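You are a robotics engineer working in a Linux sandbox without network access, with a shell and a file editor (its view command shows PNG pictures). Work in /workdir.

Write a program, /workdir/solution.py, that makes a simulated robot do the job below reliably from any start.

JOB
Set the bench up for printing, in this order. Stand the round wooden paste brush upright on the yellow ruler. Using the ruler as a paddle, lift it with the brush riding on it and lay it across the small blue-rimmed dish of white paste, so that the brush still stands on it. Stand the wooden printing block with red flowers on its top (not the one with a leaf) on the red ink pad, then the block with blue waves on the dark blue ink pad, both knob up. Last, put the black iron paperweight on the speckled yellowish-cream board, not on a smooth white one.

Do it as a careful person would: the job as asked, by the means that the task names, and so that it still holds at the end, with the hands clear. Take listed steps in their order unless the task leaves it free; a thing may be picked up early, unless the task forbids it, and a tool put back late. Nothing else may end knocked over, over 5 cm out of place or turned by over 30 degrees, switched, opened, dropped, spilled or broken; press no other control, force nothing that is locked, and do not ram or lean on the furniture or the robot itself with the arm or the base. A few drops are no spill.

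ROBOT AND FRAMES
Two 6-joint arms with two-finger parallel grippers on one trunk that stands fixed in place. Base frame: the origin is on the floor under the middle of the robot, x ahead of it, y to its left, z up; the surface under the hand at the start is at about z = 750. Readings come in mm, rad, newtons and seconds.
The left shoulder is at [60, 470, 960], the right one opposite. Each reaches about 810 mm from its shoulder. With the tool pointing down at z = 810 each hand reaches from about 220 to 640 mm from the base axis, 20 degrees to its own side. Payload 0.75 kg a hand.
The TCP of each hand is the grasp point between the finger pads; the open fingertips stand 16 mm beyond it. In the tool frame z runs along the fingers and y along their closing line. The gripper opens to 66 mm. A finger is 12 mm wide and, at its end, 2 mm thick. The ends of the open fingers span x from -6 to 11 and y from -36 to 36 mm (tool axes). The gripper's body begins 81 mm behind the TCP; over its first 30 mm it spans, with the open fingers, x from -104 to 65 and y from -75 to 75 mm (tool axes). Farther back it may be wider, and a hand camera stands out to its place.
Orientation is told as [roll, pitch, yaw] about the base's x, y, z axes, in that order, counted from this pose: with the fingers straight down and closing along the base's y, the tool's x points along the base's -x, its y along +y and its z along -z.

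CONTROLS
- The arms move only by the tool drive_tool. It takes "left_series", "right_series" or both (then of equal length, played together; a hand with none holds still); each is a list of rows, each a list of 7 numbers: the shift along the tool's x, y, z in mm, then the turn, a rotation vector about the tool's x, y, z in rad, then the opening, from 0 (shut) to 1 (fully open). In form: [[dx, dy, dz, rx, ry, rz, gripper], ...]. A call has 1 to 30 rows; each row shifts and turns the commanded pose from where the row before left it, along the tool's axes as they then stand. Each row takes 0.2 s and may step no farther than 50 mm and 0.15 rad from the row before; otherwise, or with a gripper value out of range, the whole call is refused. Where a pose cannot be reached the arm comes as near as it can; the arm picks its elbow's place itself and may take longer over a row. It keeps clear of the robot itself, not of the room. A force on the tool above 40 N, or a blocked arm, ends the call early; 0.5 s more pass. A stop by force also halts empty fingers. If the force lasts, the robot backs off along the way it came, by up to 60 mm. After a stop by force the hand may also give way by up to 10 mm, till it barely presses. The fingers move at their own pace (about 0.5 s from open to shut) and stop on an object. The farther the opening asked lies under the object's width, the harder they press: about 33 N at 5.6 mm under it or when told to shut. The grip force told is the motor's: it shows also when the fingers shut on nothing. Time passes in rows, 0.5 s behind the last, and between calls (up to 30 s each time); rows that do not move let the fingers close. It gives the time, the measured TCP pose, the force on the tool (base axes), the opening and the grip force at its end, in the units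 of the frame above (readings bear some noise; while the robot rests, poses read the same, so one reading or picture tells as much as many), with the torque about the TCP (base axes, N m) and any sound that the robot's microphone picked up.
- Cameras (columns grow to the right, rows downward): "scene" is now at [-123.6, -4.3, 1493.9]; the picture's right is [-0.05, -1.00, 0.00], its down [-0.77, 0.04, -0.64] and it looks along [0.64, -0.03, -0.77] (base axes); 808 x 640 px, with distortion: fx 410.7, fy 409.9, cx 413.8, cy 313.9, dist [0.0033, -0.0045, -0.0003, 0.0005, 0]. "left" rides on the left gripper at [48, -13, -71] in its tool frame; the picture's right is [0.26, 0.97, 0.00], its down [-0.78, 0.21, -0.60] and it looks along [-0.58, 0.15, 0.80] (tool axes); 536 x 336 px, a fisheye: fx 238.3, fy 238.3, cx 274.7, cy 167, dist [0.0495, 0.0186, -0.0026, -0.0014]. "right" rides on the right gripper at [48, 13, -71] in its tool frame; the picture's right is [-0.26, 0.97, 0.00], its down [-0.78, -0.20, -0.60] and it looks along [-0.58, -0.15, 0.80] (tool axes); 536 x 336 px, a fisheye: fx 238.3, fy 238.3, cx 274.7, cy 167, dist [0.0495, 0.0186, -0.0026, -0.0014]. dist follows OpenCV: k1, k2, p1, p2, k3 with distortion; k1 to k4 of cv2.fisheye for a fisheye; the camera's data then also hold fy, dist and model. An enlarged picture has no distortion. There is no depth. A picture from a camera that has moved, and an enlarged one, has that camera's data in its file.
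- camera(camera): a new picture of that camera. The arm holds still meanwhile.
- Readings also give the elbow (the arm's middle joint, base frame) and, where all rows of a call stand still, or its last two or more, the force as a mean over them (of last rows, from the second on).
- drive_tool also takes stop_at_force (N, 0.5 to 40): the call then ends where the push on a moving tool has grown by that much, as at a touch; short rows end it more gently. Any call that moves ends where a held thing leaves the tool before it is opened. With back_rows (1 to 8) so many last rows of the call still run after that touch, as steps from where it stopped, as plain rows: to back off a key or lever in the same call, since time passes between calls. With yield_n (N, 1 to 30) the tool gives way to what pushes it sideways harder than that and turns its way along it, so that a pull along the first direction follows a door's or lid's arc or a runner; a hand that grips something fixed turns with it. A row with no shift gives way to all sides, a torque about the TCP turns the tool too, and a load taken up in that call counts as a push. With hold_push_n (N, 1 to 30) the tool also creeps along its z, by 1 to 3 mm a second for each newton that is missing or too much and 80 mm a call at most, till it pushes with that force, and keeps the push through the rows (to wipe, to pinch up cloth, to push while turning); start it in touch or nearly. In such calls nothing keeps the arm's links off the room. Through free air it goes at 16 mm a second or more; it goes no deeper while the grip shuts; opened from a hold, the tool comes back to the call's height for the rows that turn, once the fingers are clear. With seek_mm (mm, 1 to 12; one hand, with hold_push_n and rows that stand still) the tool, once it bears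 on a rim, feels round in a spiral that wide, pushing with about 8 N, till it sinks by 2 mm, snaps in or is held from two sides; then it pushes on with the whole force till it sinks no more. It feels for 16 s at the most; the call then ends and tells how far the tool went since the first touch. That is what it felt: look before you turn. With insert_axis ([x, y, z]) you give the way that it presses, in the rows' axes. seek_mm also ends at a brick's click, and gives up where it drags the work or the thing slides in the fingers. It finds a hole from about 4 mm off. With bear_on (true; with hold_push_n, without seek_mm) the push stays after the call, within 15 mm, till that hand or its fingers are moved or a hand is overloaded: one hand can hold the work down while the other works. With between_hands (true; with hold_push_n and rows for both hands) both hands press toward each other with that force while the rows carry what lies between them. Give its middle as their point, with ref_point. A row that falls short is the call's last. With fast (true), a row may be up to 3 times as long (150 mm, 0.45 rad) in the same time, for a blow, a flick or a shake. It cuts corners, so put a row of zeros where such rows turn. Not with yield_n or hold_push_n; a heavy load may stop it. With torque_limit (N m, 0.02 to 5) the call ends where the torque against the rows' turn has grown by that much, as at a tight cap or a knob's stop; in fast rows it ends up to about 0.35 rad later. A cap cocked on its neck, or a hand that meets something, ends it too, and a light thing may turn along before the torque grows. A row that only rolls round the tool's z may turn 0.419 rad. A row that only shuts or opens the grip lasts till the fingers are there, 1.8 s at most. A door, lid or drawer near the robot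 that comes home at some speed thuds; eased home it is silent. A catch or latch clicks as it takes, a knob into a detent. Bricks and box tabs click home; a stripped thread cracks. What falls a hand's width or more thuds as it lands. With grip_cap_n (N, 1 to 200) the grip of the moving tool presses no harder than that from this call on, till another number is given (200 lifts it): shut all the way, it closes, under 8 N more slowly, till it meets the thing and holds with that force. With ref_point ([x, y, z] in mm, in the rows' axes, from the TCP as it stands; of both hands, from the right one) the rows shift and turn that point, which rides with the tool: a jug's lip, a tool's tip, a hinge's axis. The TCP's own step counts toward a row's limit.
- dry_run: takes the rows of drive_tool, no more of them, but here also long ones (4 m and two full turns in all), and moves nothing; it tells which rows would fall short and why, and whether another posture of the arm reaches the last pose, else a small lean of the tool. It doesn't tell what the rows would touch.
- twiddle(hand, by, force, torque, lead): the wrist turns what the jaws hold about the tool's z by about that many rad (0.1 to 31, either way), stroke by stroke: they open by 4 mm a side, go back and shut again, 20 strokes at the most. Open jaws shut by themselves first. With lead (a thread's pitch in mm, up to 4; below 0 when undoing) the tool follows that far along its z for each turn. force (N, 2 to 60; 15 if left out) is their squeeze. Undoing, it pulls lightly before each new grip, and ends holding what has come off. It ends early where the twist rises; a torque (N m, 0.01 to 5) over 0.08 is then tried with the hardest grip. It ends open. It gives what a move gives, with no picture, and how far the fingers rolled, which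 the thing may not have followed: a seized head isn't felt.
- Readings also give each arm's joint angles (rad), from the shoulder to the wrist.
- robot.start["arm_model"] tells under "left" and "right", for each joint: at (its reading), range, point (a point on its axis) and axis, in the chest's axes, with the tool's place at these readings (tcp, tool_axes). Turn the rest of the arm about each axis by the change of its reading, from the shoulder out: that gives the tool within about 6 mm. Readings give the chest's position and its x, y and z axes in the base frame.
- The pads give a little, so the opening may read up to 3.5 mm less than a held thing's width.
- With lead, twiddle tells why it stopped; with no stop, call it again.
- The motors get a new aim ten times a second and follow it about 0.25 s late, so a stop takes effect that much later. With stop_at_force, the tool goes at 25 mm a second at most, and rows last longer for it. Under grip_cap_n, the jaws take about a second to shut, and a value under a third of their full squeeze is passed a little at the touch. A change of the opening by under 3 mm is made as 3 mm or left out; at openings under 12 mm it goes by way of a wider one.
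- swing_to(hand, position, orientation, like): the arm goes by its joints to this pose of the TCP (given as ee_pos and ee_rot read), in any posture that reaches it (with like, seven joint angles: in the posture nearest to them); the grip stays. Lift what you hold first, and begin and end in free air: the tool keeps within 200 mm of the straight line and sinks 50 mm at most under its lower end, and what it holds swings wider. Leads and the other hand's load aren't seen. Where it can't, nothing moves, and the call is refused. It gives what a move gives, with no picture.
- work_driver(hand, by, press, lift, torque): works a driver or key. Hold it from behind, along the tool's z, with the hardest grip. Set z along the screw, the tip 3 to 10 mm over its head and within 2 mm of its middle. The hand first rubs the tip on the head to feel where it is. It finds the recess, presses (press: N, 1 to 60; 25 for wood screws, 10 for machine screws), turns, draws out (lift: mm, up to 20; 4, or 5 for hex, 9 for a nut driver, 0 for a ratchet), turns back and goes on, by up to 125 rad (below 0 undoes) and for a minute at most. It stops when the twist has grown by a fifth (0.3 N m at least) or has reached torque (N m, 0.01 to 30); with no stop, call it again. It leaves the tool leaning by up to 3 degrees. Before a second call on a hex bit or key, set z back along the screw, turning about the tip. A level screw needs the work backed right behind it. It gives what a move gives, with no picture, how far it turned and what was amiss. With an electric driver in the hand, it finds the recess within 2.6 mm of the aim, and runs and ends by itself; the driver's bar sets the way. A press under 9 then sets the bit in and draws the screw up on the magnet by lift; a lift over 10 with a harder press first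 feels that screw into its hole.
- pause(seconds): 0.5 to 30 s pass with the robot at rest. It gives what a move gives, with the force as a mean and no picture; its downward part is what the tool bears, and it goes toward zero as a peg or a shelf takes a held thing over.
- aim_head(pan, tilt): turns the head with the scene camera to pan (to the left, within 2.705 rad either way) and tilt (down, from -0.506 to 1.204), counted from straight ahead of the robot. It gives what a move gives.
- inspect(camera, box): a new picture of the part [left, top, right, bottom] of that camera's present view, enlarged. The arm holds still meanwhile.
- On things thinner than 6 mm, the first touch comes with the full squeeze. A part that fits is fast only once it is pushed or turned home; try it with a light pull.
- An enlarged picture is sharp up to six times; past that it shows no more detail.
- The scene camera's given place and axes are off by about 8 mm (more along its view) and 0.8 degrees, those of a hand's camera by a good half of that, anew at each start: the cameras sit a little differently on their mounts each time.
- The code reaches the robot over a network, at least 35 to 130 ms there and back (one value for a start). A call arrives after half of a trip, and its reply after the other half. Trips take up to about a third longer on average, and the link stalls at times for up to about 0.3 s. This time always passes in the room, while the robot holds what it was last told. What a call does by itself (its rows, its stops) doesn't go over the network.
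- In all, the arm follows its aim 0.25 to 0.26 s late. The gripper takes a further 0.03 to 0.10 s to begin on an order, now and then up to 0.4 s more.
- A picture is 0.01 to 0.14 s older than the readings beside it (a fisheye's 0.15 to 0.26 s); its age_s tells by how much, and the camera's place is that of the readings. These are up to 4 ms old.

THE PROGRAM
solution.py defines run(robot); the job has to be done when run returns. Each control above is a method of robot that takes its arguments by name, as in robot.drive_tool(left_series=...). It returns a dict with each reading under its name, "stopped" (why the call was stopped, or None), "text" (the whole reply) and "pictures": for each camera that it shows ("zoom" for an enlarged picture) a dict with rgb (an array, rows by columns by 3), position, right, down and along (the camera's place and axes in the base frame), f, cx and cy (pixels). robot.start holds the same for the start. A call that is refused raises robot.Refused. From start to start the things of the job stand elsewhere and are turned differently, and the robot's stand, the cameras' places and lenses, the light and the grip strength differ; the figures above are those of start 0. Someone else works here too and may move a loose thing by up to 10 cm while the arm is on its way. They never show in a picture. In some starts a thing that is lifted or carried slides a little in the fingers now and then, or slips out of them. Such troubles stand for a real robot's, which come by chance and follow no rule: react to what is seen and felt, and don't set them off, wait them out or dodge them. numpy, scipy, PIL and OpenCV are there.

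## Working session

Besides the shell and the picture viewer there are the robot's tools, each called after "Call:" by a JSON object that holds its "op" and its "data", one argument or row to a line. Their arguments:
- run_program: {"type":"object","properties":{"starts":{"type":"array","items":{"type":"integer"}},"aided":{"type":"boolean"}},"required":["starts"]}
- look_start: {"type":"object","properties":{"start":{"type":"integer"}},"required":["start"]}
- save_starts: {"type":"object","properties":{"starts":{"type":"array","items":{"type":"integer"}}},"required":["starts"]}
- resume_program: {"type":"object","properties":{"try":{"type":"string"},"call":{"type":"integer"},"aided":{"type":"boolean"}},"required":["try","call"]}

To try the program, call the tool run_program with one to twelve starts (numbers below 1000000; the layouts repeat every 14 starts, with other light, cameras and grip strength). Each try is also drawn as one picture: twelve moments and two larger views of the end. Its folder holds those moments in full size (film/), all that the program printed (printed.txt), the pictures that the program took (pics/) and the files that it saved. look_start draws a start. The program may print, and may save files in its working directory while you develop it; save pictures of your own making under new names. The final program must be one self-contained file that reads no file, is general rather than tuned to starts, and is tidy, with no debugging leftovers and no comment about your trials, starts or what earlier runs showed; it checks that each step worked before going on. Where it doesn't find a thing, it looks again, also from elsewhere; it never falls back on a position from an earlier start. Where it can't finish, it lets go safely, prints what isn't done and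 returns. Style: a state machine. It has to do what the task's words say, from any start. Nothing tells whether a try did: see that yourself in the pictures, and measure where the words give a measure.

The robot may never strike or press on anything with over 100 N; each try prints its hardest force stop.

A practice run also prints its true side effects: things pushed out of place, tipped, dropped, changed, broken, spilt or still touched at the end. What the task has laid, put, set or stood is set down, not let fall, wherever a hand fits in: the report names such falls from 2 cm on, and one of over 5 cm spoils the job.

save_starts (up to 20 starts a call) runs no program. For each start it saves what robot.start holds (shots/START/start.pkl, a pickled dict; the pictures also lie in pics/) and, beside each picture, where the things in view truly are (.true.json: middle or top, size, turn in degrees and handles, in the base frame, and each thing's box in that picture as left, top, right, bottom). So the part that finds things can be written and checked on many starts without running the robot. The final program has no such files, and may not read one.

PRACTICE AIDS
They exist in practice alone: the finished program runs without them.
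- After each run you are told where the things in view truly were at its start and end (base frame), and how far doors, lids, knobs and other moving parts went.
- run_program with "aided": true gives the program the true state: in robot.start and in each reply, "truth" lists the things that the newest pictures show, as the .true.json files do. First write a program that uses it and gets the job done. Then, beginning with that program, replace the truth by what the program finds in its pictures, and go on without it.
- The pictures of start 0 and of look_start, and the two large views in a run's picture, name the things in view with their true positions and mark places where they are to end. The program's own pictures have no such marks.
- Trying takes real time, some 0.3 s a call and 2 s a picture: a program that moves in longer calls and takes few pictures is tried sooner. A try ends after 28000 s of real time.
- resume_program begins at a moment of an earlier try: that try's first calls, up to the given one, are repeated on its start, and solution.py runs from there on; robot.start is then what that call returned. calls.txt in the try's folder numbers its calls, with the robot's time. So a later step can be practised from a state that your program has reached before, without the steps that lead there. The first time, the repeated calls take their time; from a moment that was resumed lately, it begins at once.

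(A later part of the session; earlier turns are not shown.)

View /workdir/v/m0.png

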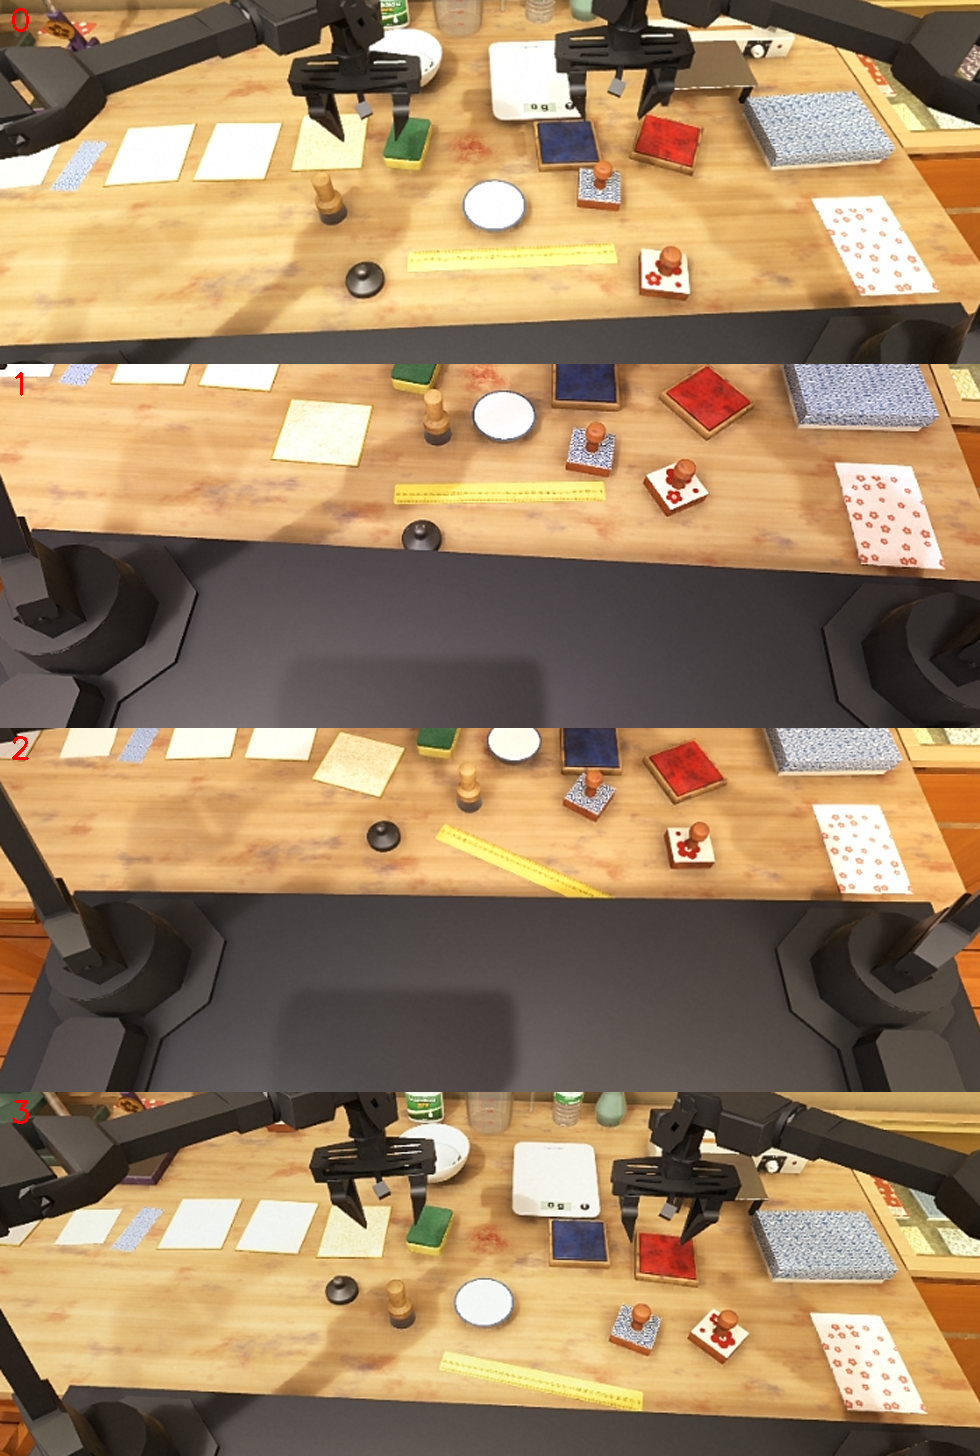

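View /workdir/v/m1.png

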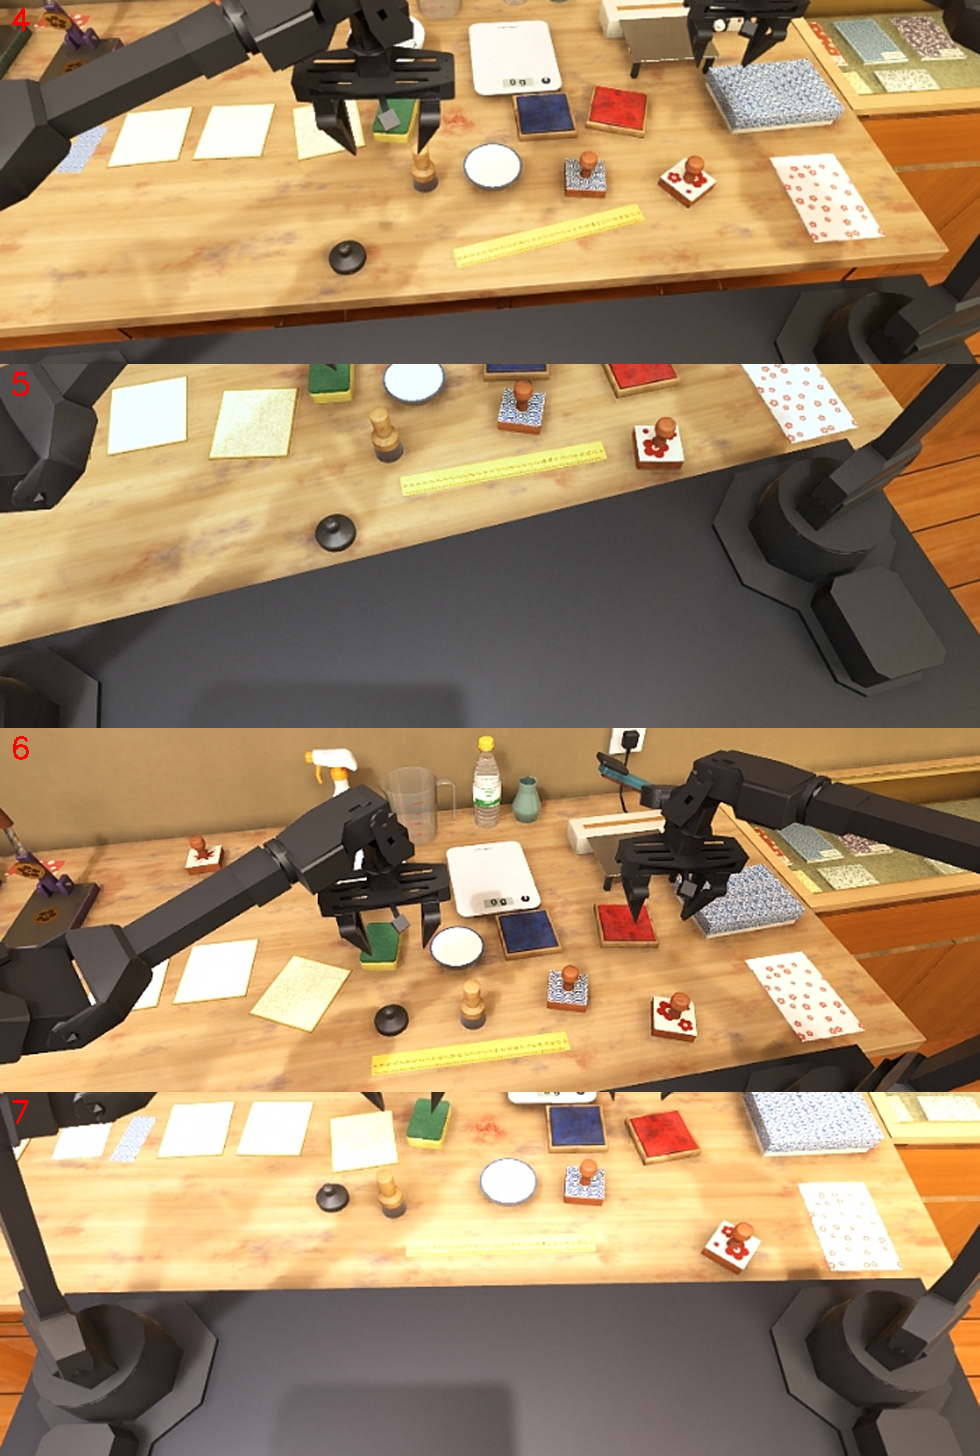

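View /workdir/v/m2.png

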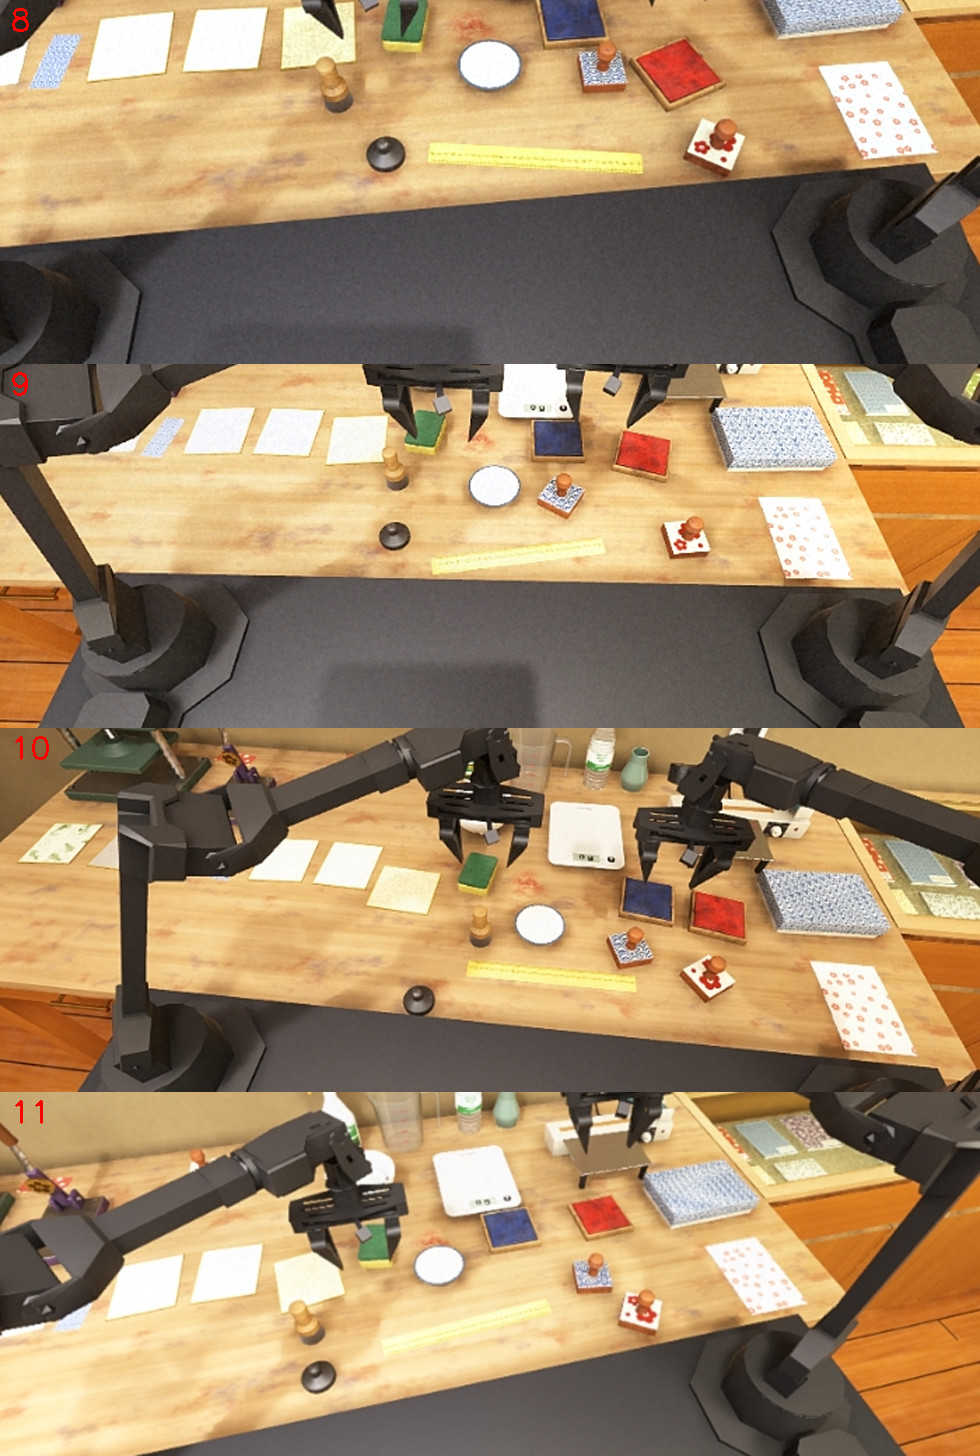

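View /workdir/v/m3.png

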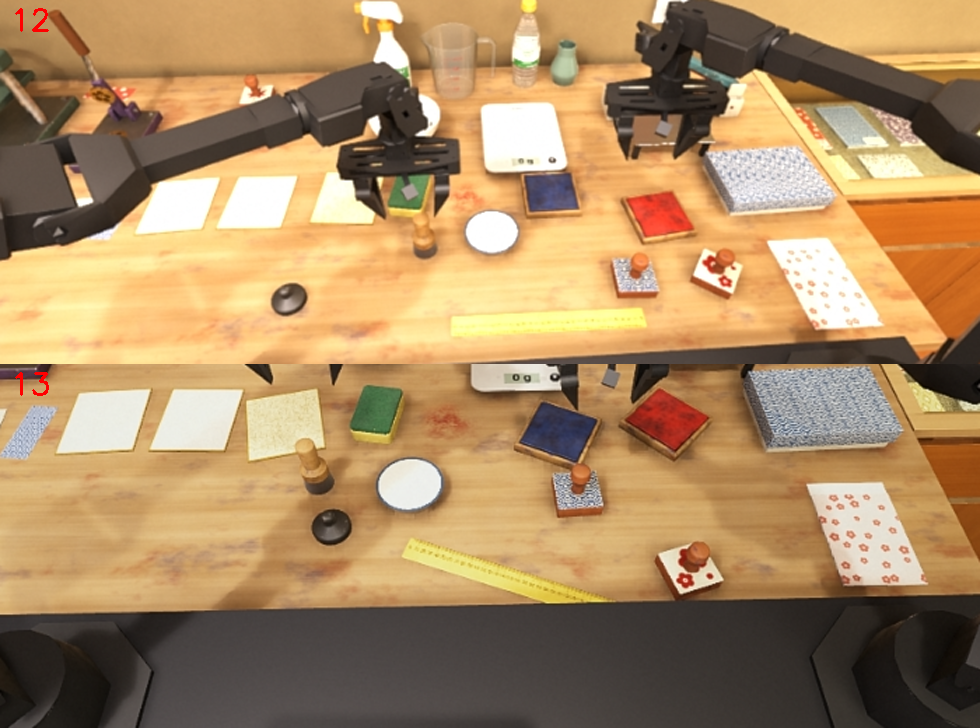

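```bash
cd /workdir; cat > solution.py <<'E'
import numpy as np, pickle, time
def run(robot):
    s=robot.start
    print([k for k in dir(robot) if not k.startswith('__')])
    print(s.get('truth'))
    def show(tag,r):
        print('##',tag,{k:v for k,v in r.items() if k not in('pictures','text','truth')}, list(r.get('pictures',{}).keys()))
    t=time.time()
    r=robot.drive_tool(left_series=[[0,0,-20,0,0,0,1]]*2); print(r['text']); show('up40',r); print(time.time()-t)
    for i in range(3):
        r=robot.drive_tool(left_series=[[0,0,0,0,0,0,1]]*2); print(r['t'],r['left_ee_pos'],r['left_ee_rot'],time.time()-t)
    r=robot.drive_tool(left_series=[[0,0,20,0,0,0,1]]*2); print(r['t'],r['left_ee_pos'],r['left_ee_rot'])
    r=robot.drive_tool(left_series=[[0,30,-5,0,0,0,1]]*10,right_series=[[0,-30,-5,0,0,0,1]]*10); print(r['t'],r['left_ee_pos'],r['left_ee_rot'],r['right_ee_pos'],r['right_ee_rot'])
    r=robot.dry_run(left_series=[[-400,0,0,0,0,0,1]]); show('dry',r); print(r['text'])
    r=robot.aim_head(pan=0.0,tilt=0.95); show('aim',r)
    r=robot.camera(camera='scene'); show('cam',r); print(r['text'])
    p=r['pictures']['scene']
    for th in s['truth'] if isinstance(s['truth'],list) else s['truth']['things']:
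        if th['name'] in('round paste brush','dish of rice paste','plum printing block','wave printing block','iron paperweight','red pigment pad','rough cream art board','ruler'):
            d=np.array(th['centre'])-p['position']
            u=p['cx']+p['f']*d@p['right']/(d@p['along']); v=p['cy']+p['f']*d@p['down']/(d@p['along'])
            w=45 if th['name']!='ruler' else 90
            r=robot.inspect(camera='scene',box=[int(u-w),int(v-w*.8),int(u+w),int(v+w*.8)])
            z=r['pictures']['zoom']
            print(th['name'],[int(u-w),int(v-w*.8),int(u+w),int(v+w*.8)],{a:(b if a!='rgb' else b.shape) for a,b in z.items()},time.time()-t)
    print(r['text'])
    r=robot.inspect(camera='left',box=[100,20,400,300]); z=r['pictures']['zoom']; print({a:(b if a!='rgb' else b.shape) for a,b in z.items()})
    r=robot.pause(seconds=0.5); show('pause',r)
E
```

```text
(no output)
```

Call:
{"op": "run_program", "data": {
  "starts": [0],
  "aided": true
}}

```text
start 0: the program ran to its end; ended at 10 s after 19 calls; force stops 0; side effects: none; picture: runs/002_start0/film.png
truly, at the start (base frame, mm): round paste brush middle [416.0, 229.0, 797.0], turned 147.0 degrees; ruler middle [320.0, -50.0, 751.0], turned -90.0 degrees; dish of rice paste middle [406.0, -27.0, 761.0], turned 89.0 degrees; plum printing block middle [275.0, -265.0, 786.0], turned 169.0 degrees; red pigment pad middle [536.0, -335.0, 759.0], turned 156.0 degrees; wave printing block middle [435.0, -198.0, 786.0], turned -100.0 degrees; indigo pigment pad middle [540.0, -160.0, 759.0], turned -90.0 degrees; iron paperweight middle [291.0, 166.0, 770.0], turned -134.0 degrees; rough cream art board middle [575.0, 253.0, 751.0], turned 90.0 degrees; sponge middle [550.0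, 115.0, 766.0]; kitchen scale tare button middle [624.0, -175.0, 769.0], slid to -0.0 (shut 0.0, open 2.0); rinsing bowl middle [730.0, 130.0, 784.0], turned -90.0 degrees; blank art board middle [560.0, 410.0, 751.0], turned -92.0 degrees; kitchen scale middle [710.0, -120.0, 759.0], turned -90.0 degrees
truly, at the end (base frame, mm): round paste brush middle [416.0, 229.0, 797.0], turned 147.0 degrees; ruler middle [320.0, -50.0, 751.0], turned -90.0 degrees; dish of rice paste middle [406.0, -27.0, 761.0], turned 89.0 degrees; plum printing block middle [275.0, -265.0, 786.0], turned 169.0 degrees; red pigment pad middle [536.0, -335.0, 759.0], turned 156.0 degrees; wave printing block middle [435.0, -198.0, 786.0], turned -100.0 degrees; indigo pigment pad middle [540.0, -160.0, 759.0], turned -90.0 degrees; iron paperweight middle [291.0, 166.0, 770.0], turned -134.0 degrees; rough cream art board middle [575.0, 253.0, 751.0], turned 90.0 degrees; blank art board middle [560.0, 410.0, 751.0], turned -92.0 degrees; blue wave gift box lid middle [540.0, -590.0, 779.0], turned -88.0 degrees; pink cards in an open sleeve middle [320.0, -600.0, 751.0], turned -90.0 degrees; blank art board middle [560.0, 560.0, 751.0], turned -87.0 degrees; blue wave gift box middle [540.0, -590.0, 770.0], turned -88.0 degrees; wave paper offcut middle [540.0, 675.0, 750.0], turned -6.0 degrees; sponge middle [550.0, 115.0, 766.0]
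truly, parts that move: kitchen scale tare button slides from 0 (shut) to 2 (open) mm: -0 at the start, -0 to -0 on the way, -0 at the end
ight': array([-9.e-04, -1.e+00,  0.e+00]), 'down': array([-8.127e-01,  8.000e-04, -5.827e-01]), 'along': array([ 5.827e-01, -5.000e-04, -8.127e-01]), 'f': 3653.2, 'cx': -832.9, 'cy': 755.6, 'age_s': 0.023, 'rgb': (641, 808, 3)} 9.694593667984009
wave printing block [458, 255, 548, 327] {'position': array([-1.2810e+02, -1.0000e-01,  1.4879e+03]), 'right': array([-9.e-04, -1.e+00,  0.e+00]), 'down': array([-8.127e-01,  8.000e-04, -5.827e-01]), 'along': array([ 5.827e-01, -5.000e-04, -8.127e-01]), 'f': 3653.2, 'cx': -388.9, 'cy': 524.5, 'age_s': 0.04, 'rgb': (641, 808, 3)} 10.232625007629395
iron paperweight [286, 316, 376, 388] {'position': array([-1.2810e+02, -1.0000e-01,  1.4879e+03]), 'right': array([-9.e-04, -1.e+00,  0.e+00]), 'down': array([-8.127e-01,  8.000e-04, -5.827e-01]), 'along': array([ 5.827e-01, -5.000e-04, -8.127e-01]), 'f': 3649.0, 'cx': 1139.8, 'cy': -18.6, 'age_s': 0.023, 'rgb': (641, 808, 3)} 10.755627393722534
rough cream art board [265, 220, 355, 292] {'position': array([-1.2810e+02, -1.0000e-01,  1.4879e+03]), 'right': array([-9.e-04, -1.e+00,  0.e+00]), 'down': array([-8.127e-01,  8.000e-04, -5.827e-01]), 'along': array([ 5.827e-01, -5.000e-04, -8.127e-01]), 'f': 3649.0, 'cx': 1326.1, 'cy': 835.6, 'age_s': 0.033, 'rgb': (641, 808, 3)} 11.333532094955444
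8.88 times; it has an f, cx and cy of its own
{'position': array([ 351. ,  423.9, 1080.9]), 'right': array([-0.2527,  0.9675,  0.0018]), 'down': array([0.7884, 0.2048, 0.5801]), 'along': array([ 0.5609,  0.148 , -0.8146]), 'f': 328.7, 'cx': 324.0, 'cy': 284.0, 'age_s': 0.182, 'rgb': (536, 536, 3)}
## pause {'stopped': None, 't': 10.2, 'left_ee_pos': [397.2, 435.1, 1009.0], 'left_ee_rot': [-0.004, 0.021, -0.002], 'left_contact_force': [12.3, -2.7, 0.0], 'left_mean force': [13.98, -2.21, 0.45], 'left_moment': [0.08, -0.34, 0.02], 'left_finger_gap': 65.9, 'left_finger_force': 0.0, 'left_joint angles': [0.099, -0.038, 0.0, 1.787, 0.007, 1.414, 0.096], 'left_elbow': [108.0, 464.9, 1262.1], 'right_ee_pos': [379.5, -474.2, 1044.9], 'right_ee_rot': [0.007, 0.025, 0.0], 'right_contact_force': [8.8, 1.5, -2.5], 'right_mean force': [8.45, 1.01, -2.45], 'right_moment': [-0.09, -0.29, -0.03], 'right_finger_gap': 65.9, 'right_finger_force': 0.0, 'right_joint angles': [-0.017, -0.113, 0.0, 1.752, 0.007, 1.529, -0.019], 'right_elbow': [84.9, -470.0, 1264.9], 'chest position': [-0.1, -0.1, 960.0], 'chest axes': [[1.0, 0.0, 0.0], [0.0, 1.0, 0.0], [0.0, 0.0, 1.0]], 'head pan, tilt': [-0.002, 0.949]} []
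```

```bash
cd /workdir/runs/002_start0; ls . pics film; cut -c1-420 printed.txt | grep -v "^left_\|^right_" | head -24 | tail -22; cat calls.txt | cut -c1-150
```

```text
.:
calls.txt
film
film.png
pics
printed.txt
solution.py

film:
00_0s.png
01_0s.png
02_7s.png
03_7s.png
04_7s.png
05_7s.png
06_8s.png
07_8s.png
08_8s.png
09_8s.png
10_10s.png
11_10s.png

pics:
000_left.json
000_left.png
000_right.json
000_right.png
000_scene.json
000_scene.png
010_scene.json
010_scene.png
011_zoom.json
011_zoom.png
012_zoom.json
012_zoom.png
013_zoom.json
013_zoom.png
014_zoom.json
014_zoom.png
015_zoom.json
015_zoom.png
016_zoom.json
016_zoom.png
017_zoom.json
017_zoom.png
018_zoom.json
018_zoom.png
019_zoom.json
019_zoom.png
t: 1.0
left joints allow a turn about the tool's z of: [3.84, -2.269]
chest position: [-0.1, -0.1, 960.0]
chest axes: [[1.0, 0.0, 0.0], [0.0, 1.0, 0.0], [0.0, 0.0, 1.0]]
head pan, tilt: [-0.052, 0.876]
## up40 {'stopped': None, 't': 1.0, 'left_ee_pos': [394.8, 137.3, 992.1], 'left_ee_rot': [0.021, 0.021, -0.002], 'left_contact_force': [-2.4, 2.5, -7.9], 'left_moment': [-0.22, -0.31, 0.01], 'left_finger_gap': 65.9, 'left_finger_force': 0.1, 'left_joint angles': [0.782, 0.428, 0.0, 1.199, 0.0, 1.546, 0.78], 'left_elbow': [187.0, 344.1, 1208.1], 'right_ee_pos': [379.0, -176.1, 1000.5], 'right_ee_rot': [-0.007, 0.009, 
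0.7166590690612793
1.9 [394.9, 137.3, 993.0] [0.021, 0.021, -0.002] 1.346524953842163
2.9 [395.0, 137.2, 993.4] [0.021, 0.021, -0.002] 1.9659078121185303
3.8 [394.8, 137.0, 993.9] [0.019, 0.021, -0.002] 2.582045078277588
4.8 [394.6, 137.0, 963.4] [0.009, 0.009, -0.002]
7.3 [398.2, 433.9, 1008.7] [-0.004, 0.019, -0.002] [380.0, -473.6, 1044.3] [0.007, 0.024, 0.002]
## dry {'stopped': None, 'left hand would fall short': 'row 1 (row 1: the arm is stretched; short by 188.0 mm and 0.0 rad; no clear posture reaches the last pose from here)'} []
left hand would fall short: row 1 (row 1: the arm is stretched; short by 188.0 mm and 0.0 rad; no clear posture reaches the last pose from here)
## aim {'stopped': None, 't': 8.5, 'left_ee_pos': [397.5, 435.0, 1009.0], 'left_ee_rot': [-0.004, 0.021, -0.002], 'left_contact_force': [15.1, -2.1, 1.4], 'left_moment': [0.07, -0.38, 0.01], 'left_finger_gap': 65.9, 'left_finger_force': 0.1, 'left_joint angles': [0.099, -0.037, 0.0, 1.787, 0.007, 1.412, 0.096], 'left_elbow': [108.0, 464.9, 1262.1], 'right_ee_pos': [379.6, -474.1, 1044.6], 'right_ee_rot': [0.007, 0.02
## cam {'stopped': None, 'taken': ''} ['scene']
taken
round paste brush [261, 259, 351, 331] {'position': array([-1.2810e+02, -1.0000e-01,  1.4879e+03]), 'right': array([-9.e-04, -1.e+00,  0.e+00]), 'down': array([-8.127e-01,  8.000e-04, -5.827e-01]), 'along': array([ 5.827e-01, -5.000e-04, -8.127e-01]), 'f': 3653.2, 'cx': 1362.8, 'cy': 488.9, 'age_s': 0.04, 'rgb': (641, 808, 3)} 7.413785457611084
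ruler [347, 273, 527, 417] {'position': array([-1.2810e+02, -1.0000e-01,  1.4879e+03]), 'right': array([-9.e-04, -1.e+00,  0.e+00]), 'down': array([-8.127e-01,  8.000e-04, -5.827e-01]), 'along': array([ 5.827e-01, -5.000e-04, -8.127e-01]), 'f': 1825.5, 'cx': 301.1, 'cy': 181.9, 'age_s': 0.043, 'rgb': (641, 808, 3)} 8.070321321487427
dish of rice paste [380, 273, 470, 345] {'position': array([-1.2810e+02, -1.0000e-01,  1.4879e+03]), 'right': array([-9.e-04, -1.e+00,  0.e+00]), 'down': array([-8.127e-01,  8.000e-04, -5.827e-01]), 'along': array([ 5.827e-01, -5.000e-04, -8.127e-01]), 'f': 3653.2, 'cx': 304.3, 'cy': 364.0, 'age_s': 0.037, 'rgb': (641, 808, 3)} 8.597234010696411
plum printing block [503, 319, 593, 391] {'position': array([-1.2810e+02, -1.0000e-01,  1.4879e+03]), 'right': array([-9.e-04, -1.e+00,  0.e+00]), 'down': array([-8.127e-01,  8.000e-04, -5.827e-01]), 'along': array([ 5.827e-01, -5.000e-04, -8.127e-01]), 'f': 3653.2, 'cx': -788.7, 'cy': -45.4, 'age_s': 0.03, 'rgb': (641, 808, 3)} 9.14213514328003
red pigment pad [508, 229, 598, 301] {'position': array([-1.2810e+02, -1.0000e-01,  1.4879e+03]), 'right': array([-9.e-04, -1.e+00,  0.e+00]), 'down': array([-8.127e-01,  8.000e-04, -5.827e-01]), 'along': array([ 5.827e-01, -5.000e-04, -8.127e-01]), 'f': 3653.2, 'cx': -832.9, 'cy': 755.6, 'age_s': 0.023, 'rgb': (641, 808, 3)} 9.694593667984009
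1 1.0 s drive_tool
2 1.9 s drive_tool
3 2.9 s drive_tool
4 3.8 s drive_tool
5 4.8 s drive_tool
6 7.3 s drive_tool
7 7.4 s dry_run
8 8.5 s aim_head
9 8.5 s camera
10 8.6 s inspect
11 8.6 s inspect
12 8.7 s inspect
13 8.8 s inspect
14 8.8 s inspect
15 8.9 s inspect
16 8.9 s inspect
17 9.0 s inspect
18 9.1 s inspect
19 10.2 s pause
```

```bash
cd /workdir/runs/002_start0; python3 - <<'E'
import cv2,numpy as np
ims=[cv2.resize(cv2.imread(f'pics/0{i}_zoom.png'),(500,396),interpolation=cv2.INTER_AREA) for i in range(11,20)]
cv2.imwrite('/workdir/v/a.png',np.vstack([np.hstack(ims[i:i+3]) for i in (0,3,6)]))
E
sed -n 1,1p printed.txt | cut -c1-400; grep "## up40" printed.txt | cut -c800-
```

```text
['Refused', '_answer', '_n', 'start']
0.0], [0.0, 1.0, 0.0], [0.0, 0.0, 1.0]], 'head pan, tilt': [-0.052, 0.876]} []
```

View /workdir/v/a.png

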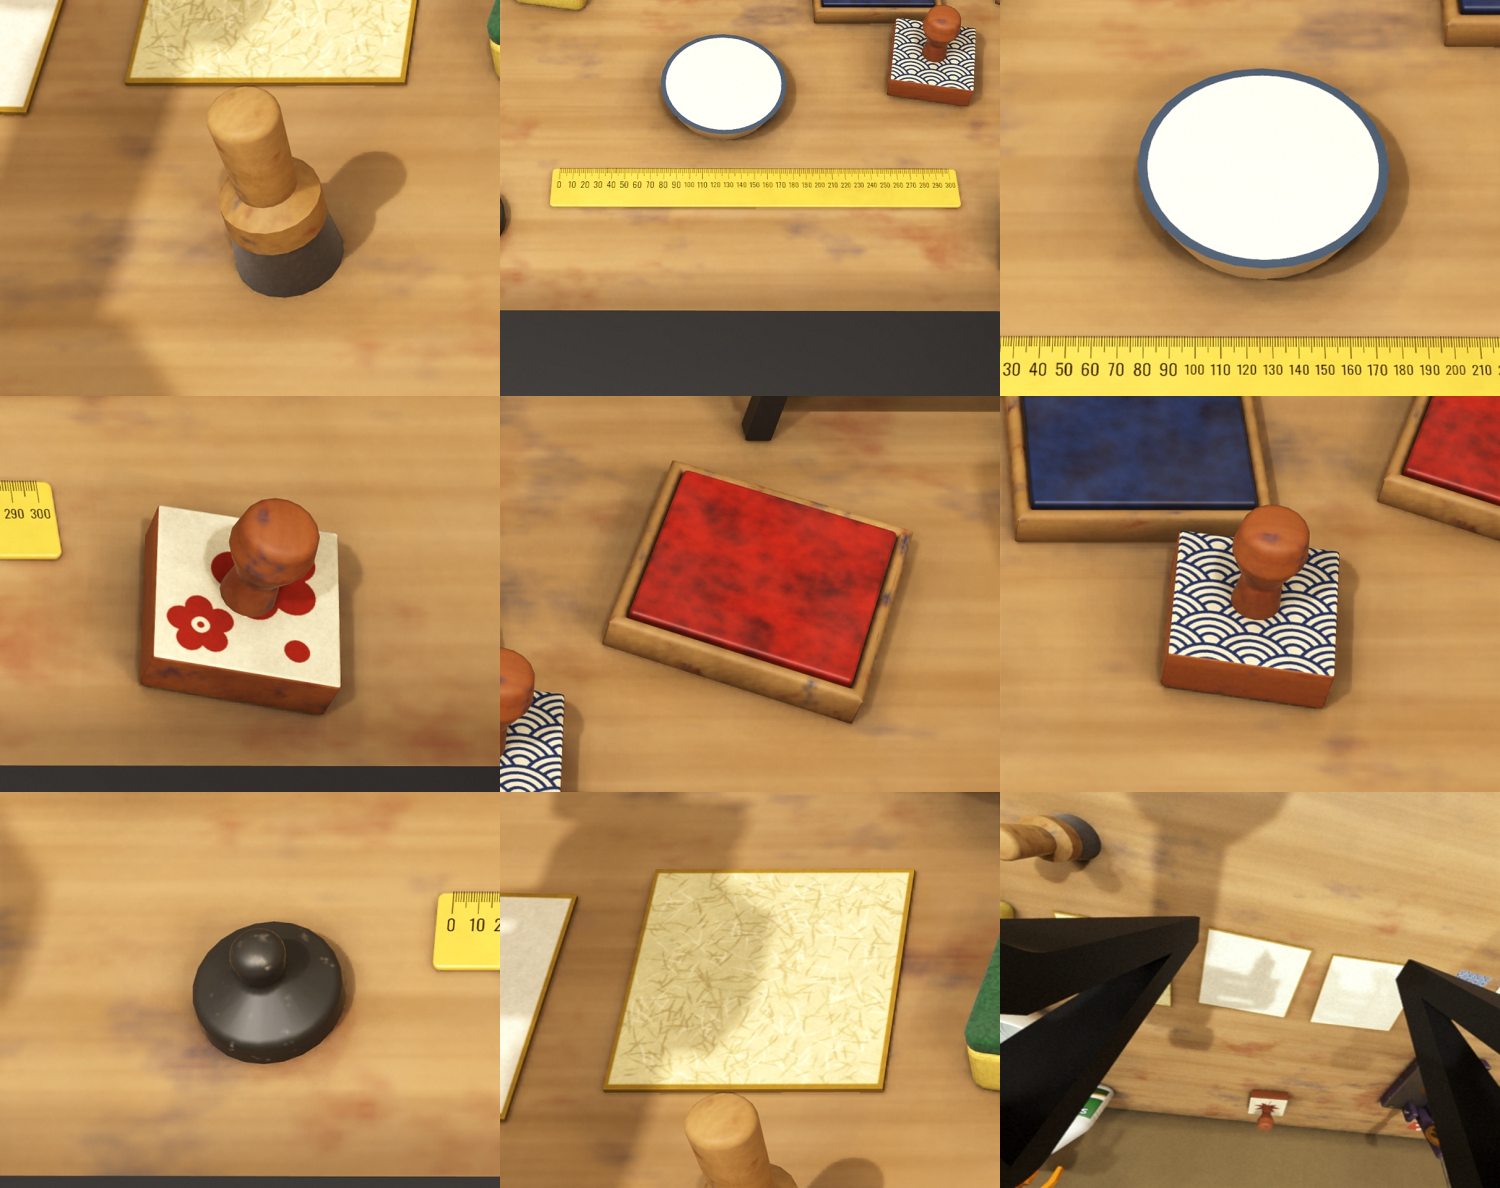

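View /workdir/runs/002_start0/film.png

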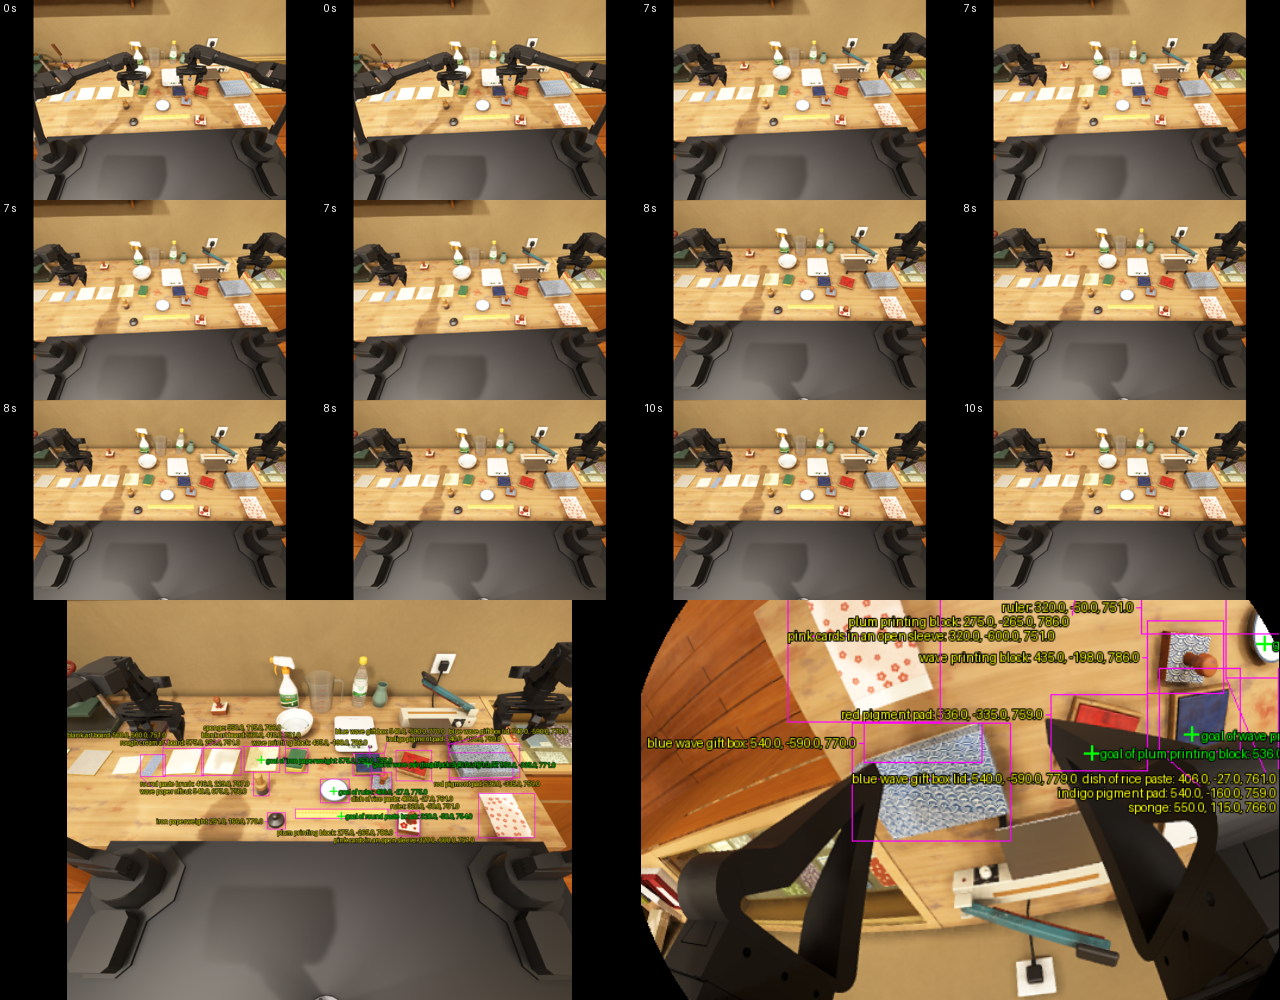

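```bash
cd /workdir; cat > dev/base.py <<'E'
import numpy as np, pickle, time, cv2
from scipy.spatial.transform import Rotation as Rot
R0=np.diag([-1.,1,-1])
def rot_of(rpy): return Rot.from_euler('xyz',rpy).as_matrix()@R0
def rpy_of(R): return Rot.from_matrix(R@R0).as_euler('xyz')
def expm(v): return Rot.from_rotvec(v).as_matrix()
def logm(R): return Rot.from_matrix(R).as_rotvec()
def tool_rot(yaw,lean,roll=0): return Rot.from_euler('xyz',[roll,-lean,yaw]).as_matrix()@R0
J6=[0,1,3,4,5,6]
class Kin:
    def __init__(s,m,chest=(0,0,960.)):
        s.at=np.array(m['at'])[J6]; s.pt=np.array(m['point'])[J6]+chest
        s.ax=np.array(m['axis'])[J6]; s.ax/=np.linalg.norm(s.ax,axis=1)[:,None]
        s.tcp=np.array(m['tcp'])+chest; s.R=Rot.from_matrix(np.array(m['tool_axes']).T).as_matrix()
        s.rng=np.array(m['range'])[J6]
    def fk(s,q,jac=False):
        R=np.eye(3); t=np.zeros(3); A=[];P=[]
        for i in range(6):
            A.append(R@s.ax[i]); P.append(R@s.pt[i]+t)
            E=expm(s.ax[i]*(q[i]-s.at[i])); t=t+R@(s.pt[i]-E@s.pt[i]); R=R@E
        p=R@s.tcp+t; Rt=R@s.R
        if not jac: return p,Rt
        A=np.array(A);P=np.array(P)
        return p,Rt,np.vstack([np.cross(A,p-P).T,A.T]),P
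    def ik(s,p,R,q0):
        q=np.array(q0,float)
        for _ in range(60):
            pp,RR,J,_=s.fk(q,True)
            e=np.r_[p-pp,200*logm(R@RR.T)]; J[3:]*=200
            if np.abs(e).max()<1e-3: return q
            d=np.linalg.solve(J.T@J+1e-1*np.eye(6),J.T@e); q+=d*min(1,0.3/np.abs(d).max())
        return None
class Arm:
    def __init__(s,robot,side,log):
        s.robot=robot; s.side=side; s.log=log; s.r=robot.start
        s.kin=Kin(robot.start['arm_model'][side]); s.p=np.array(s.r[side+'_ee_pos']); s.R=rot_of(s.r[side+'_ee_rot']); s.g=1
        s.sh=s.kin.pt[1]
    def q(s): return np.array(s.r[s.side+'_joint angles'])[J6]
    def pos(s): return np.array(s.r[s.side+'_ee_pos'])
    def rot(s): return rot_of(s.r[s.side+'_ee_rot'])
    def go(s,p,R=None,step=30,astep=0.1,g=None,hold=0,**kw):
        R=s.R if R is None else R; p=np.array(p,float)
        if g is not None: s.g=g
        rv=logm(s.R.T@R); n=int(max(1,np.ceil(np.linalg.norm(p-s.p)/step),np.ceil(np.linalg.norm(rv)/astep)))
        rows=[];d=(p-s.p)/n;Rc=s.R
        for i in range(n):
            rows.append([*map(float,Rc.T@d),*map(float,rv/n),s.g]); Rc=Rc@expm(rv/n)
        rows+=[[0,0,0,0,0,0,s.g]]*hold
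        for i in range(0,len(rows),30):
            s.r=s.robot.drive_tool(**{s.side+'_series':rows[i:i+30]},**kw)
            if s.r['stopped']: print('STOPPED',s.r['stopped'])
        s.p=p;s.R=R
        s.log.append(dict(kind='move',side=s.side,p=p,R=R,r={k:v for k,v in s.r.items() if k!='pictures'}))
        return s.r
    def radial(s,p): return np.arctan2(p[1]-s.sh[1],p[0]-s.sh[0])
def pack(p):
    q={k:v for k,v in p.items() if k!='rgb'}; q['jpg']=cv2.imencode('.jpg',p['rgb'][...,::-1],[1,97])[1].tobytes(); return q
def unpack(p):
    q=dict(p); q['rgb']=cv2.imdecode(np.frombuffer(p['jpg'],np.uint8),1)[...,::-1].copy(); return q
def proj(p,X):
    d=np.asarray(X,float)-p['position']; z=d@p['along']
    return np.stack([p['cx']+p['f']*(d@p['right'])/z,p['cy']+p.get('fy',p['f'])*(d@p['down'])/z],-1)
E
cat > dev/e2.py <<'E'
def run(robot):
    log=[]; rng=np.random.default_rng(1)
    L=Arm(robot,'left',log); Rr=Arm(robot,'right',log)
    log.append(dict(kind='start',r={k:v for k,v in robot.start.items() if k!='pictures'}))
    park={'left':[330,520,1020],'right':[330,-520,1020]}
    for a in (L,Rr): a.go(park[a.side],tool_rot(0,0))
    robot.aim_head(pan=0.0,tilt=0.95)
    r=robot.camera(camera='scene'); log.append(dict(kind='scene',pic=pack(r['pictures']['scene']),truth=r['truth']))
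    for v in (170,275):
        for u in (150,330,510):
            r=robot.inspect(camera='scene',box=[u-20,v-10,u+190,v+140]); log.append(dict(kind='zoom',pic=pack(r['pictures']['zoom'])))
    for a in (L,Rr):
        sg=1 if a.side=='left' else -1
        n=0
        while n<30:
            p=np.array([rng.uniform(260,540),sg*rng.uniform(-120,400),rng.uniform(885,960)])
            R=tool_rot(a.radial(p)+rng.uniform(-.9,.9)*(n%3>0),rng.uniform(0,.6)*(n%2))
            q=a.kin.ik(p,R,a.q())
            if q is None or np.linalg.norm(p-200*R[:,2]-a.sh)>555 or abs(q[3])>1.2: continue
            a.go(p,R); n+=1
            robot.pause(seconds=0.5)
            r=robot.camera(camera=a.side); a.go(p)
            log.append(dict(kind='hand',side=a.side,pic=pack(r['pictures'][a.side]),r=log[-1]['r'],p=p,R=R))
            for k in range(3):
                a.go(a.p+rng.normal(0,4,3),expm(rng.normal(0,0.01,3))@a.R)
        a.go(park[a.side],tool_rot(0,0))
    pickle.dump(log,open('log.pkl','wb'))
E
cat dev/base.py dev/e2.py > solution.py
```

```text
(no output)
```

Call:
{"op": "run_program", "data": {
  "starts": [0,3,7],
  "aided": true
}}

```text
start 0: the program ran to its end; ended at 407 s after 432 calls; force stops 0; side effects: none; picture: runs/003_start0/film.png
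truly, at the start (base frame, mm): round paste brush middle [416.0, 229.0, 797.0], turned 147.0 degrees; ruler middle [320.0, -50.0, 751.0], turned -90.0 degrees; dish of rice paste middle [406.0, -27.0, 761.0], turned 89.0 degrees; plum printing block middle [275.0, -265.0, 786.0], turned 169.0 degrees; red pigment pad middle [536.0, -335.0, 759.0], turned 156.0 degrees; wave printing block middle [435.0, -198.0, 786.0], turned -100.0 degrees; indigo pigment pad middle [540.0, -160.0, 759.0], turned -90.0 degrees; iron paperweight middle [291.0, 166.0, 770.0], turned -134.0 degrees; rough cream art board middle [575.0, 253.0, 751.0], turned 90.0 degrees; sponge middle [550.0, 115.0, 766.0]; kitchen scale tare button middle [624.0, -175.0, 769.0], slid to -0.0 (shut 0.0, open 2.0); rinsing bowl middle [730.0, 130.0, 784.0], turned -90.0 degrees; blank art board middle [560.0, 410.0, 751.0], turned -92.0 degrees; kitchen scale middle [710.0, -120.0, 759.0], turned -90.0 degrees
truly, at the end (base frame, mm): round paste brush middle [416.0, 229.0, 797.0], turned 147.0 degrees; ruler middle [320.0, -50.0, 751.0], turned -90.0 degrees; dish of rice paste middle [406.0, -27.0, 761.0], turned 89.0 degrees; plum printing block middle [275.0, -265.0, 786.0], turned 169.0 degrees; red pigment pad middle [536.0, -335.0, 759.0], turned 156.0 degrees; wave printing block middle [435.0, -198.0, 786.0], turned -100.0 degrees; indigo pigment pad middle [540.0, -160.0, 759.0], turned -90.0 degrees; iron paperweight middle [291.0, 166.0, 770.0], turned -134.0 degrees; rough cream art board middle [575.0, 253.0, 751.0], turned 90.0 degrees; pink cards in an open sleeve middle [320.0, -600.0, 751.0], turned -90.0 degrees; blue wave gift box lid middle [540.0, -590.0, 779.0], turned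 -88.0 degrees; blue wave gift box middle [540.0, -590.0, 770.0], turned -88.0 degrees; blank art board middle [560.0, 560.0, 751.0], turned -87.0 degrees; blank art board middle [560.0, 410.0, 751.0], turned -92.0 degrees; wave paper offcut middle [540.0, 675.0, 750.0], turned -6.0 degrees; cream pulp coaster middle [540.0, 770.0, 751.0], turned -85.0 degrees
truly, parts that move: kitchen scale tare button slides from 0 (shut) to 2 (open) mm: -0 at the start, -0 to -0 on the way, -0 at the end; sealer arm turns from -28 (shut) to 0 (open) degrees: -28 at the start, -28 to -28 on the way, -28 at the end; sealer timer dial turns from -60 (shut) to 60 (open) degrees: -60 at the start, -60 to -60 on the way, -60 at the end

start 3: the program ran to its end; ended at 408 s after 432 calls; force stops 0; side effects: none; picture: runs/003_start3/film.png
truly, at the start (base frame, mm): round paste brush middle [363.0, 190.0, 797.0], turned 7.0 degrees; ruler middle [258.0, -38.0, 751.0], turned 80.0 degrees; dish of rice paste middle [388.0, 55.0, 761.0], turned -162.0 degrees; plum printing block middle [346.0, -323.0, 786.0], turned 46.0 degrees; red pigment pad middle [511.0, -266.0, 759.0], turned -6.0 degrees; wave printing block middle [351.0, -192.0, 786.0], turned 68.0 degrees; indigo pigment pad middle [540.0, -110.0, 759.0], turned -90.0 degrees; iron paperweight middle [411.0, 302.0, 770.0], turned 155.0 degrees; rough cream art board middle [555.0, 310.0, 751.0], turned -88.0 degrees; sponge middle [550.0, 165.0, 766.0]; kitchen scale tare button middle [624.0, -125.0, 769.0], slid to -0.0 (shut 0.0, open 2.0); kitchen scale middle [710.0, -70.0, 759.0], turned -90.0 degrees; blank art board middle [560.0, 460.0, 751.0], turned -92.0 degrees; rinsing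 bowl middle [730.0, 180.0, 784.0], turned -90.0 degrees; pink cards in an open sleeve middle [320.0, -550.0, 751.0], turned -90.0 degrees; blue wave gift box lid middle [540.0, -540.0, 779.0], turned -88.0 degrees
truly, at the end (base frame, mm): round paste brush middle [363.0, 190.0, 797.0], turned 7.0 degrees; ruler middle [258.0, -38.0, 751.0], turned 80.0 degrees; dish of rice paste middle [388.0, 55.0, 761.0], turned -162.0 degrees; plum printing block middle [346.0, -323.0, 786.0], turned 46.0 degrees; red pigment pad middle [511.0, -266.0, 759.0], turned -6.0 degrees; wave printing block middle [351.0, -192.0, 786.0], turned 68.0 degrees; indigo pigment pad middle [540.0, -110.0, 759.0], turned -90.0 degrees; iron paperweight middle [411.0, 302.0, 770.0], turned 155.0 degrees; rough cream art board middle [555.0, 310.0, 751.0], turned -88.0 degrees; pink cards in an open sleeve middle [320.0, -550.0, 751.0], turned -90.0 degrees; blue wave gift box lid middle [540.0, -540.0, 779.0], turned -88.0 degrees; blue wave gift box middle [540.0, -540.0, 770.0], turned -88.0 degrees; blank art board middle [560.0, 460.0, 751.0], turned -92.0 degrees; blank art board middle [560.0, 610.0, 751.0], turned -87.0 degrees; wave paper offcut middle [540.0, 725.0, 750.0], turned -6.0 degrees
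truly, parts that move: kitchen scale tare button slides from 0 (shut) to 2 (open) mm: -0 at the start, -0 to -0 on the way, -0 at the end; middle bench drawer slides from 0 (shut) to 360 (open) mm: 0 at the start, 0 to 0 on the way, 0 at the end; sealer arm turns from -28 (shut) to 0 (open) degrees: -28 at the start, -28 to -28 on the way, -28 at the end; sealer timer dial turns from -60 (shut) to 60 (open) degrees: -60 at the start, -60 to -60 on the way, -60 at the end

start 7: the program ran to its end; ended at 415 s after 432 calls; force stops 0; side effects: none; picture: runs/003_start7/film.png
truly, at the start (base frame, mm): round paste brush middle [371.0, 170.0, 797.0], turned 108.0 degrees; ruler middle [292.0, -13.0, 751.0], turned 91.0 degrees; dish of rice paste middle [409.0, -29.0, 761.0], turned -75.0 degrees; plum printing block middle [273.0, -386.0, 786.0], turned 51.0 degrees; red pigment pad middle [517.0, -318.0, 759.0], turned 12.0 degrees; wave printing block middle [402.0, -161.0, 786.0], turned -98.0 degrees; indigo pigment pad middle [540.0, -160.0, 759.0], turned -90.0 degrees; iron paperweight middle [391.0, 278.0, 770.0], turned 42.0 degrees; rough cream art board middle [525.0, 240.0, 751.0], turned -80.0 degrees; sponge middle [550.0, 115.0, 766.0]; kitchen scale tare button middle [624.0, -175.0, 769.0], slid to -0.0 (shut 0.0, open 2.0); kitchen scale middle [710.0, -120.0, 759.0], turned -90.0 degrees; rinsing bowl middle [730.0, 130.0, 784.0], turned -90.0 degrees; blank art board middle [560.0, 410.0, 751.0], turned -92.0 degrees; blue wave gift box lid middle [540.0, -590.0, 779.0], turned -88.0 degrees; blue wave gift box middle [540.0, -590.0, 770.0], turned -88.0 degrees
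truly, at the end (base frame, mm): round paste brush middle [371.0, 170.0, 797.0], turned 108.0 degrees; ruler middle [292.0, -13.0, 751.0], turned 91.0 degrees; dish of rice paste middle [409.0, -29.0, 761.0], turned -75.0 degrees; plum printing block middle [273.0, -386.0, 786.0], turned 51.0 degrees; red pigment pad middle [517.0, -318.0, 759.0], turned 12.0 degrees; wave printing block middle [402.0, -161.0, 786.0], turned -98.0 degrees; indigo pigment pad middle [540.0, -160.0, 759.0], turned -90.0 degrees; iron paperweight middle [391.0, 278.0, 770.0], turned 42.0 degrees; rough cream art board middle [525.0, 240.0, 751.0], turned -80.0 degrees; pink cards in an open sleeve middle [320.0, -600.0, 751.0], turned -90.0 degrees; blue wave gift box lid middle [540.0, -590.0, 779.0], turned -88.0 degrees; blue wave gift box middle [540.0, -590.0, 770.0], turned -88.0 degrees; blank art board middle [560.0, 560.0, 751.0], turned -87.0 degrees; blank art board middle [560.0, 410.0, 751.0], turned -92.0 degrees; wave paper offcut middle [540.0, 675.0, 750.0], turned -6.0 degrees; cream pulp coaster middle [540.0, 770.0, 751.0], turned -85.0 degrees
truly, parts that move: kitchen scale tare button slides from 0 (shut) to 2 (open) mm: -0 at the start, -0 to -0 on the way, -0 at the end; sealer arm turns from -28 (shut) to 0 (open) degrees: -28 at the start, -28 to -28 on the way, -28 at the end; sealer timer dial turns from -60 (shut) to 60 (open) degrees: -60 at the start, -60 to -60 on the way, -60 at the end
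```

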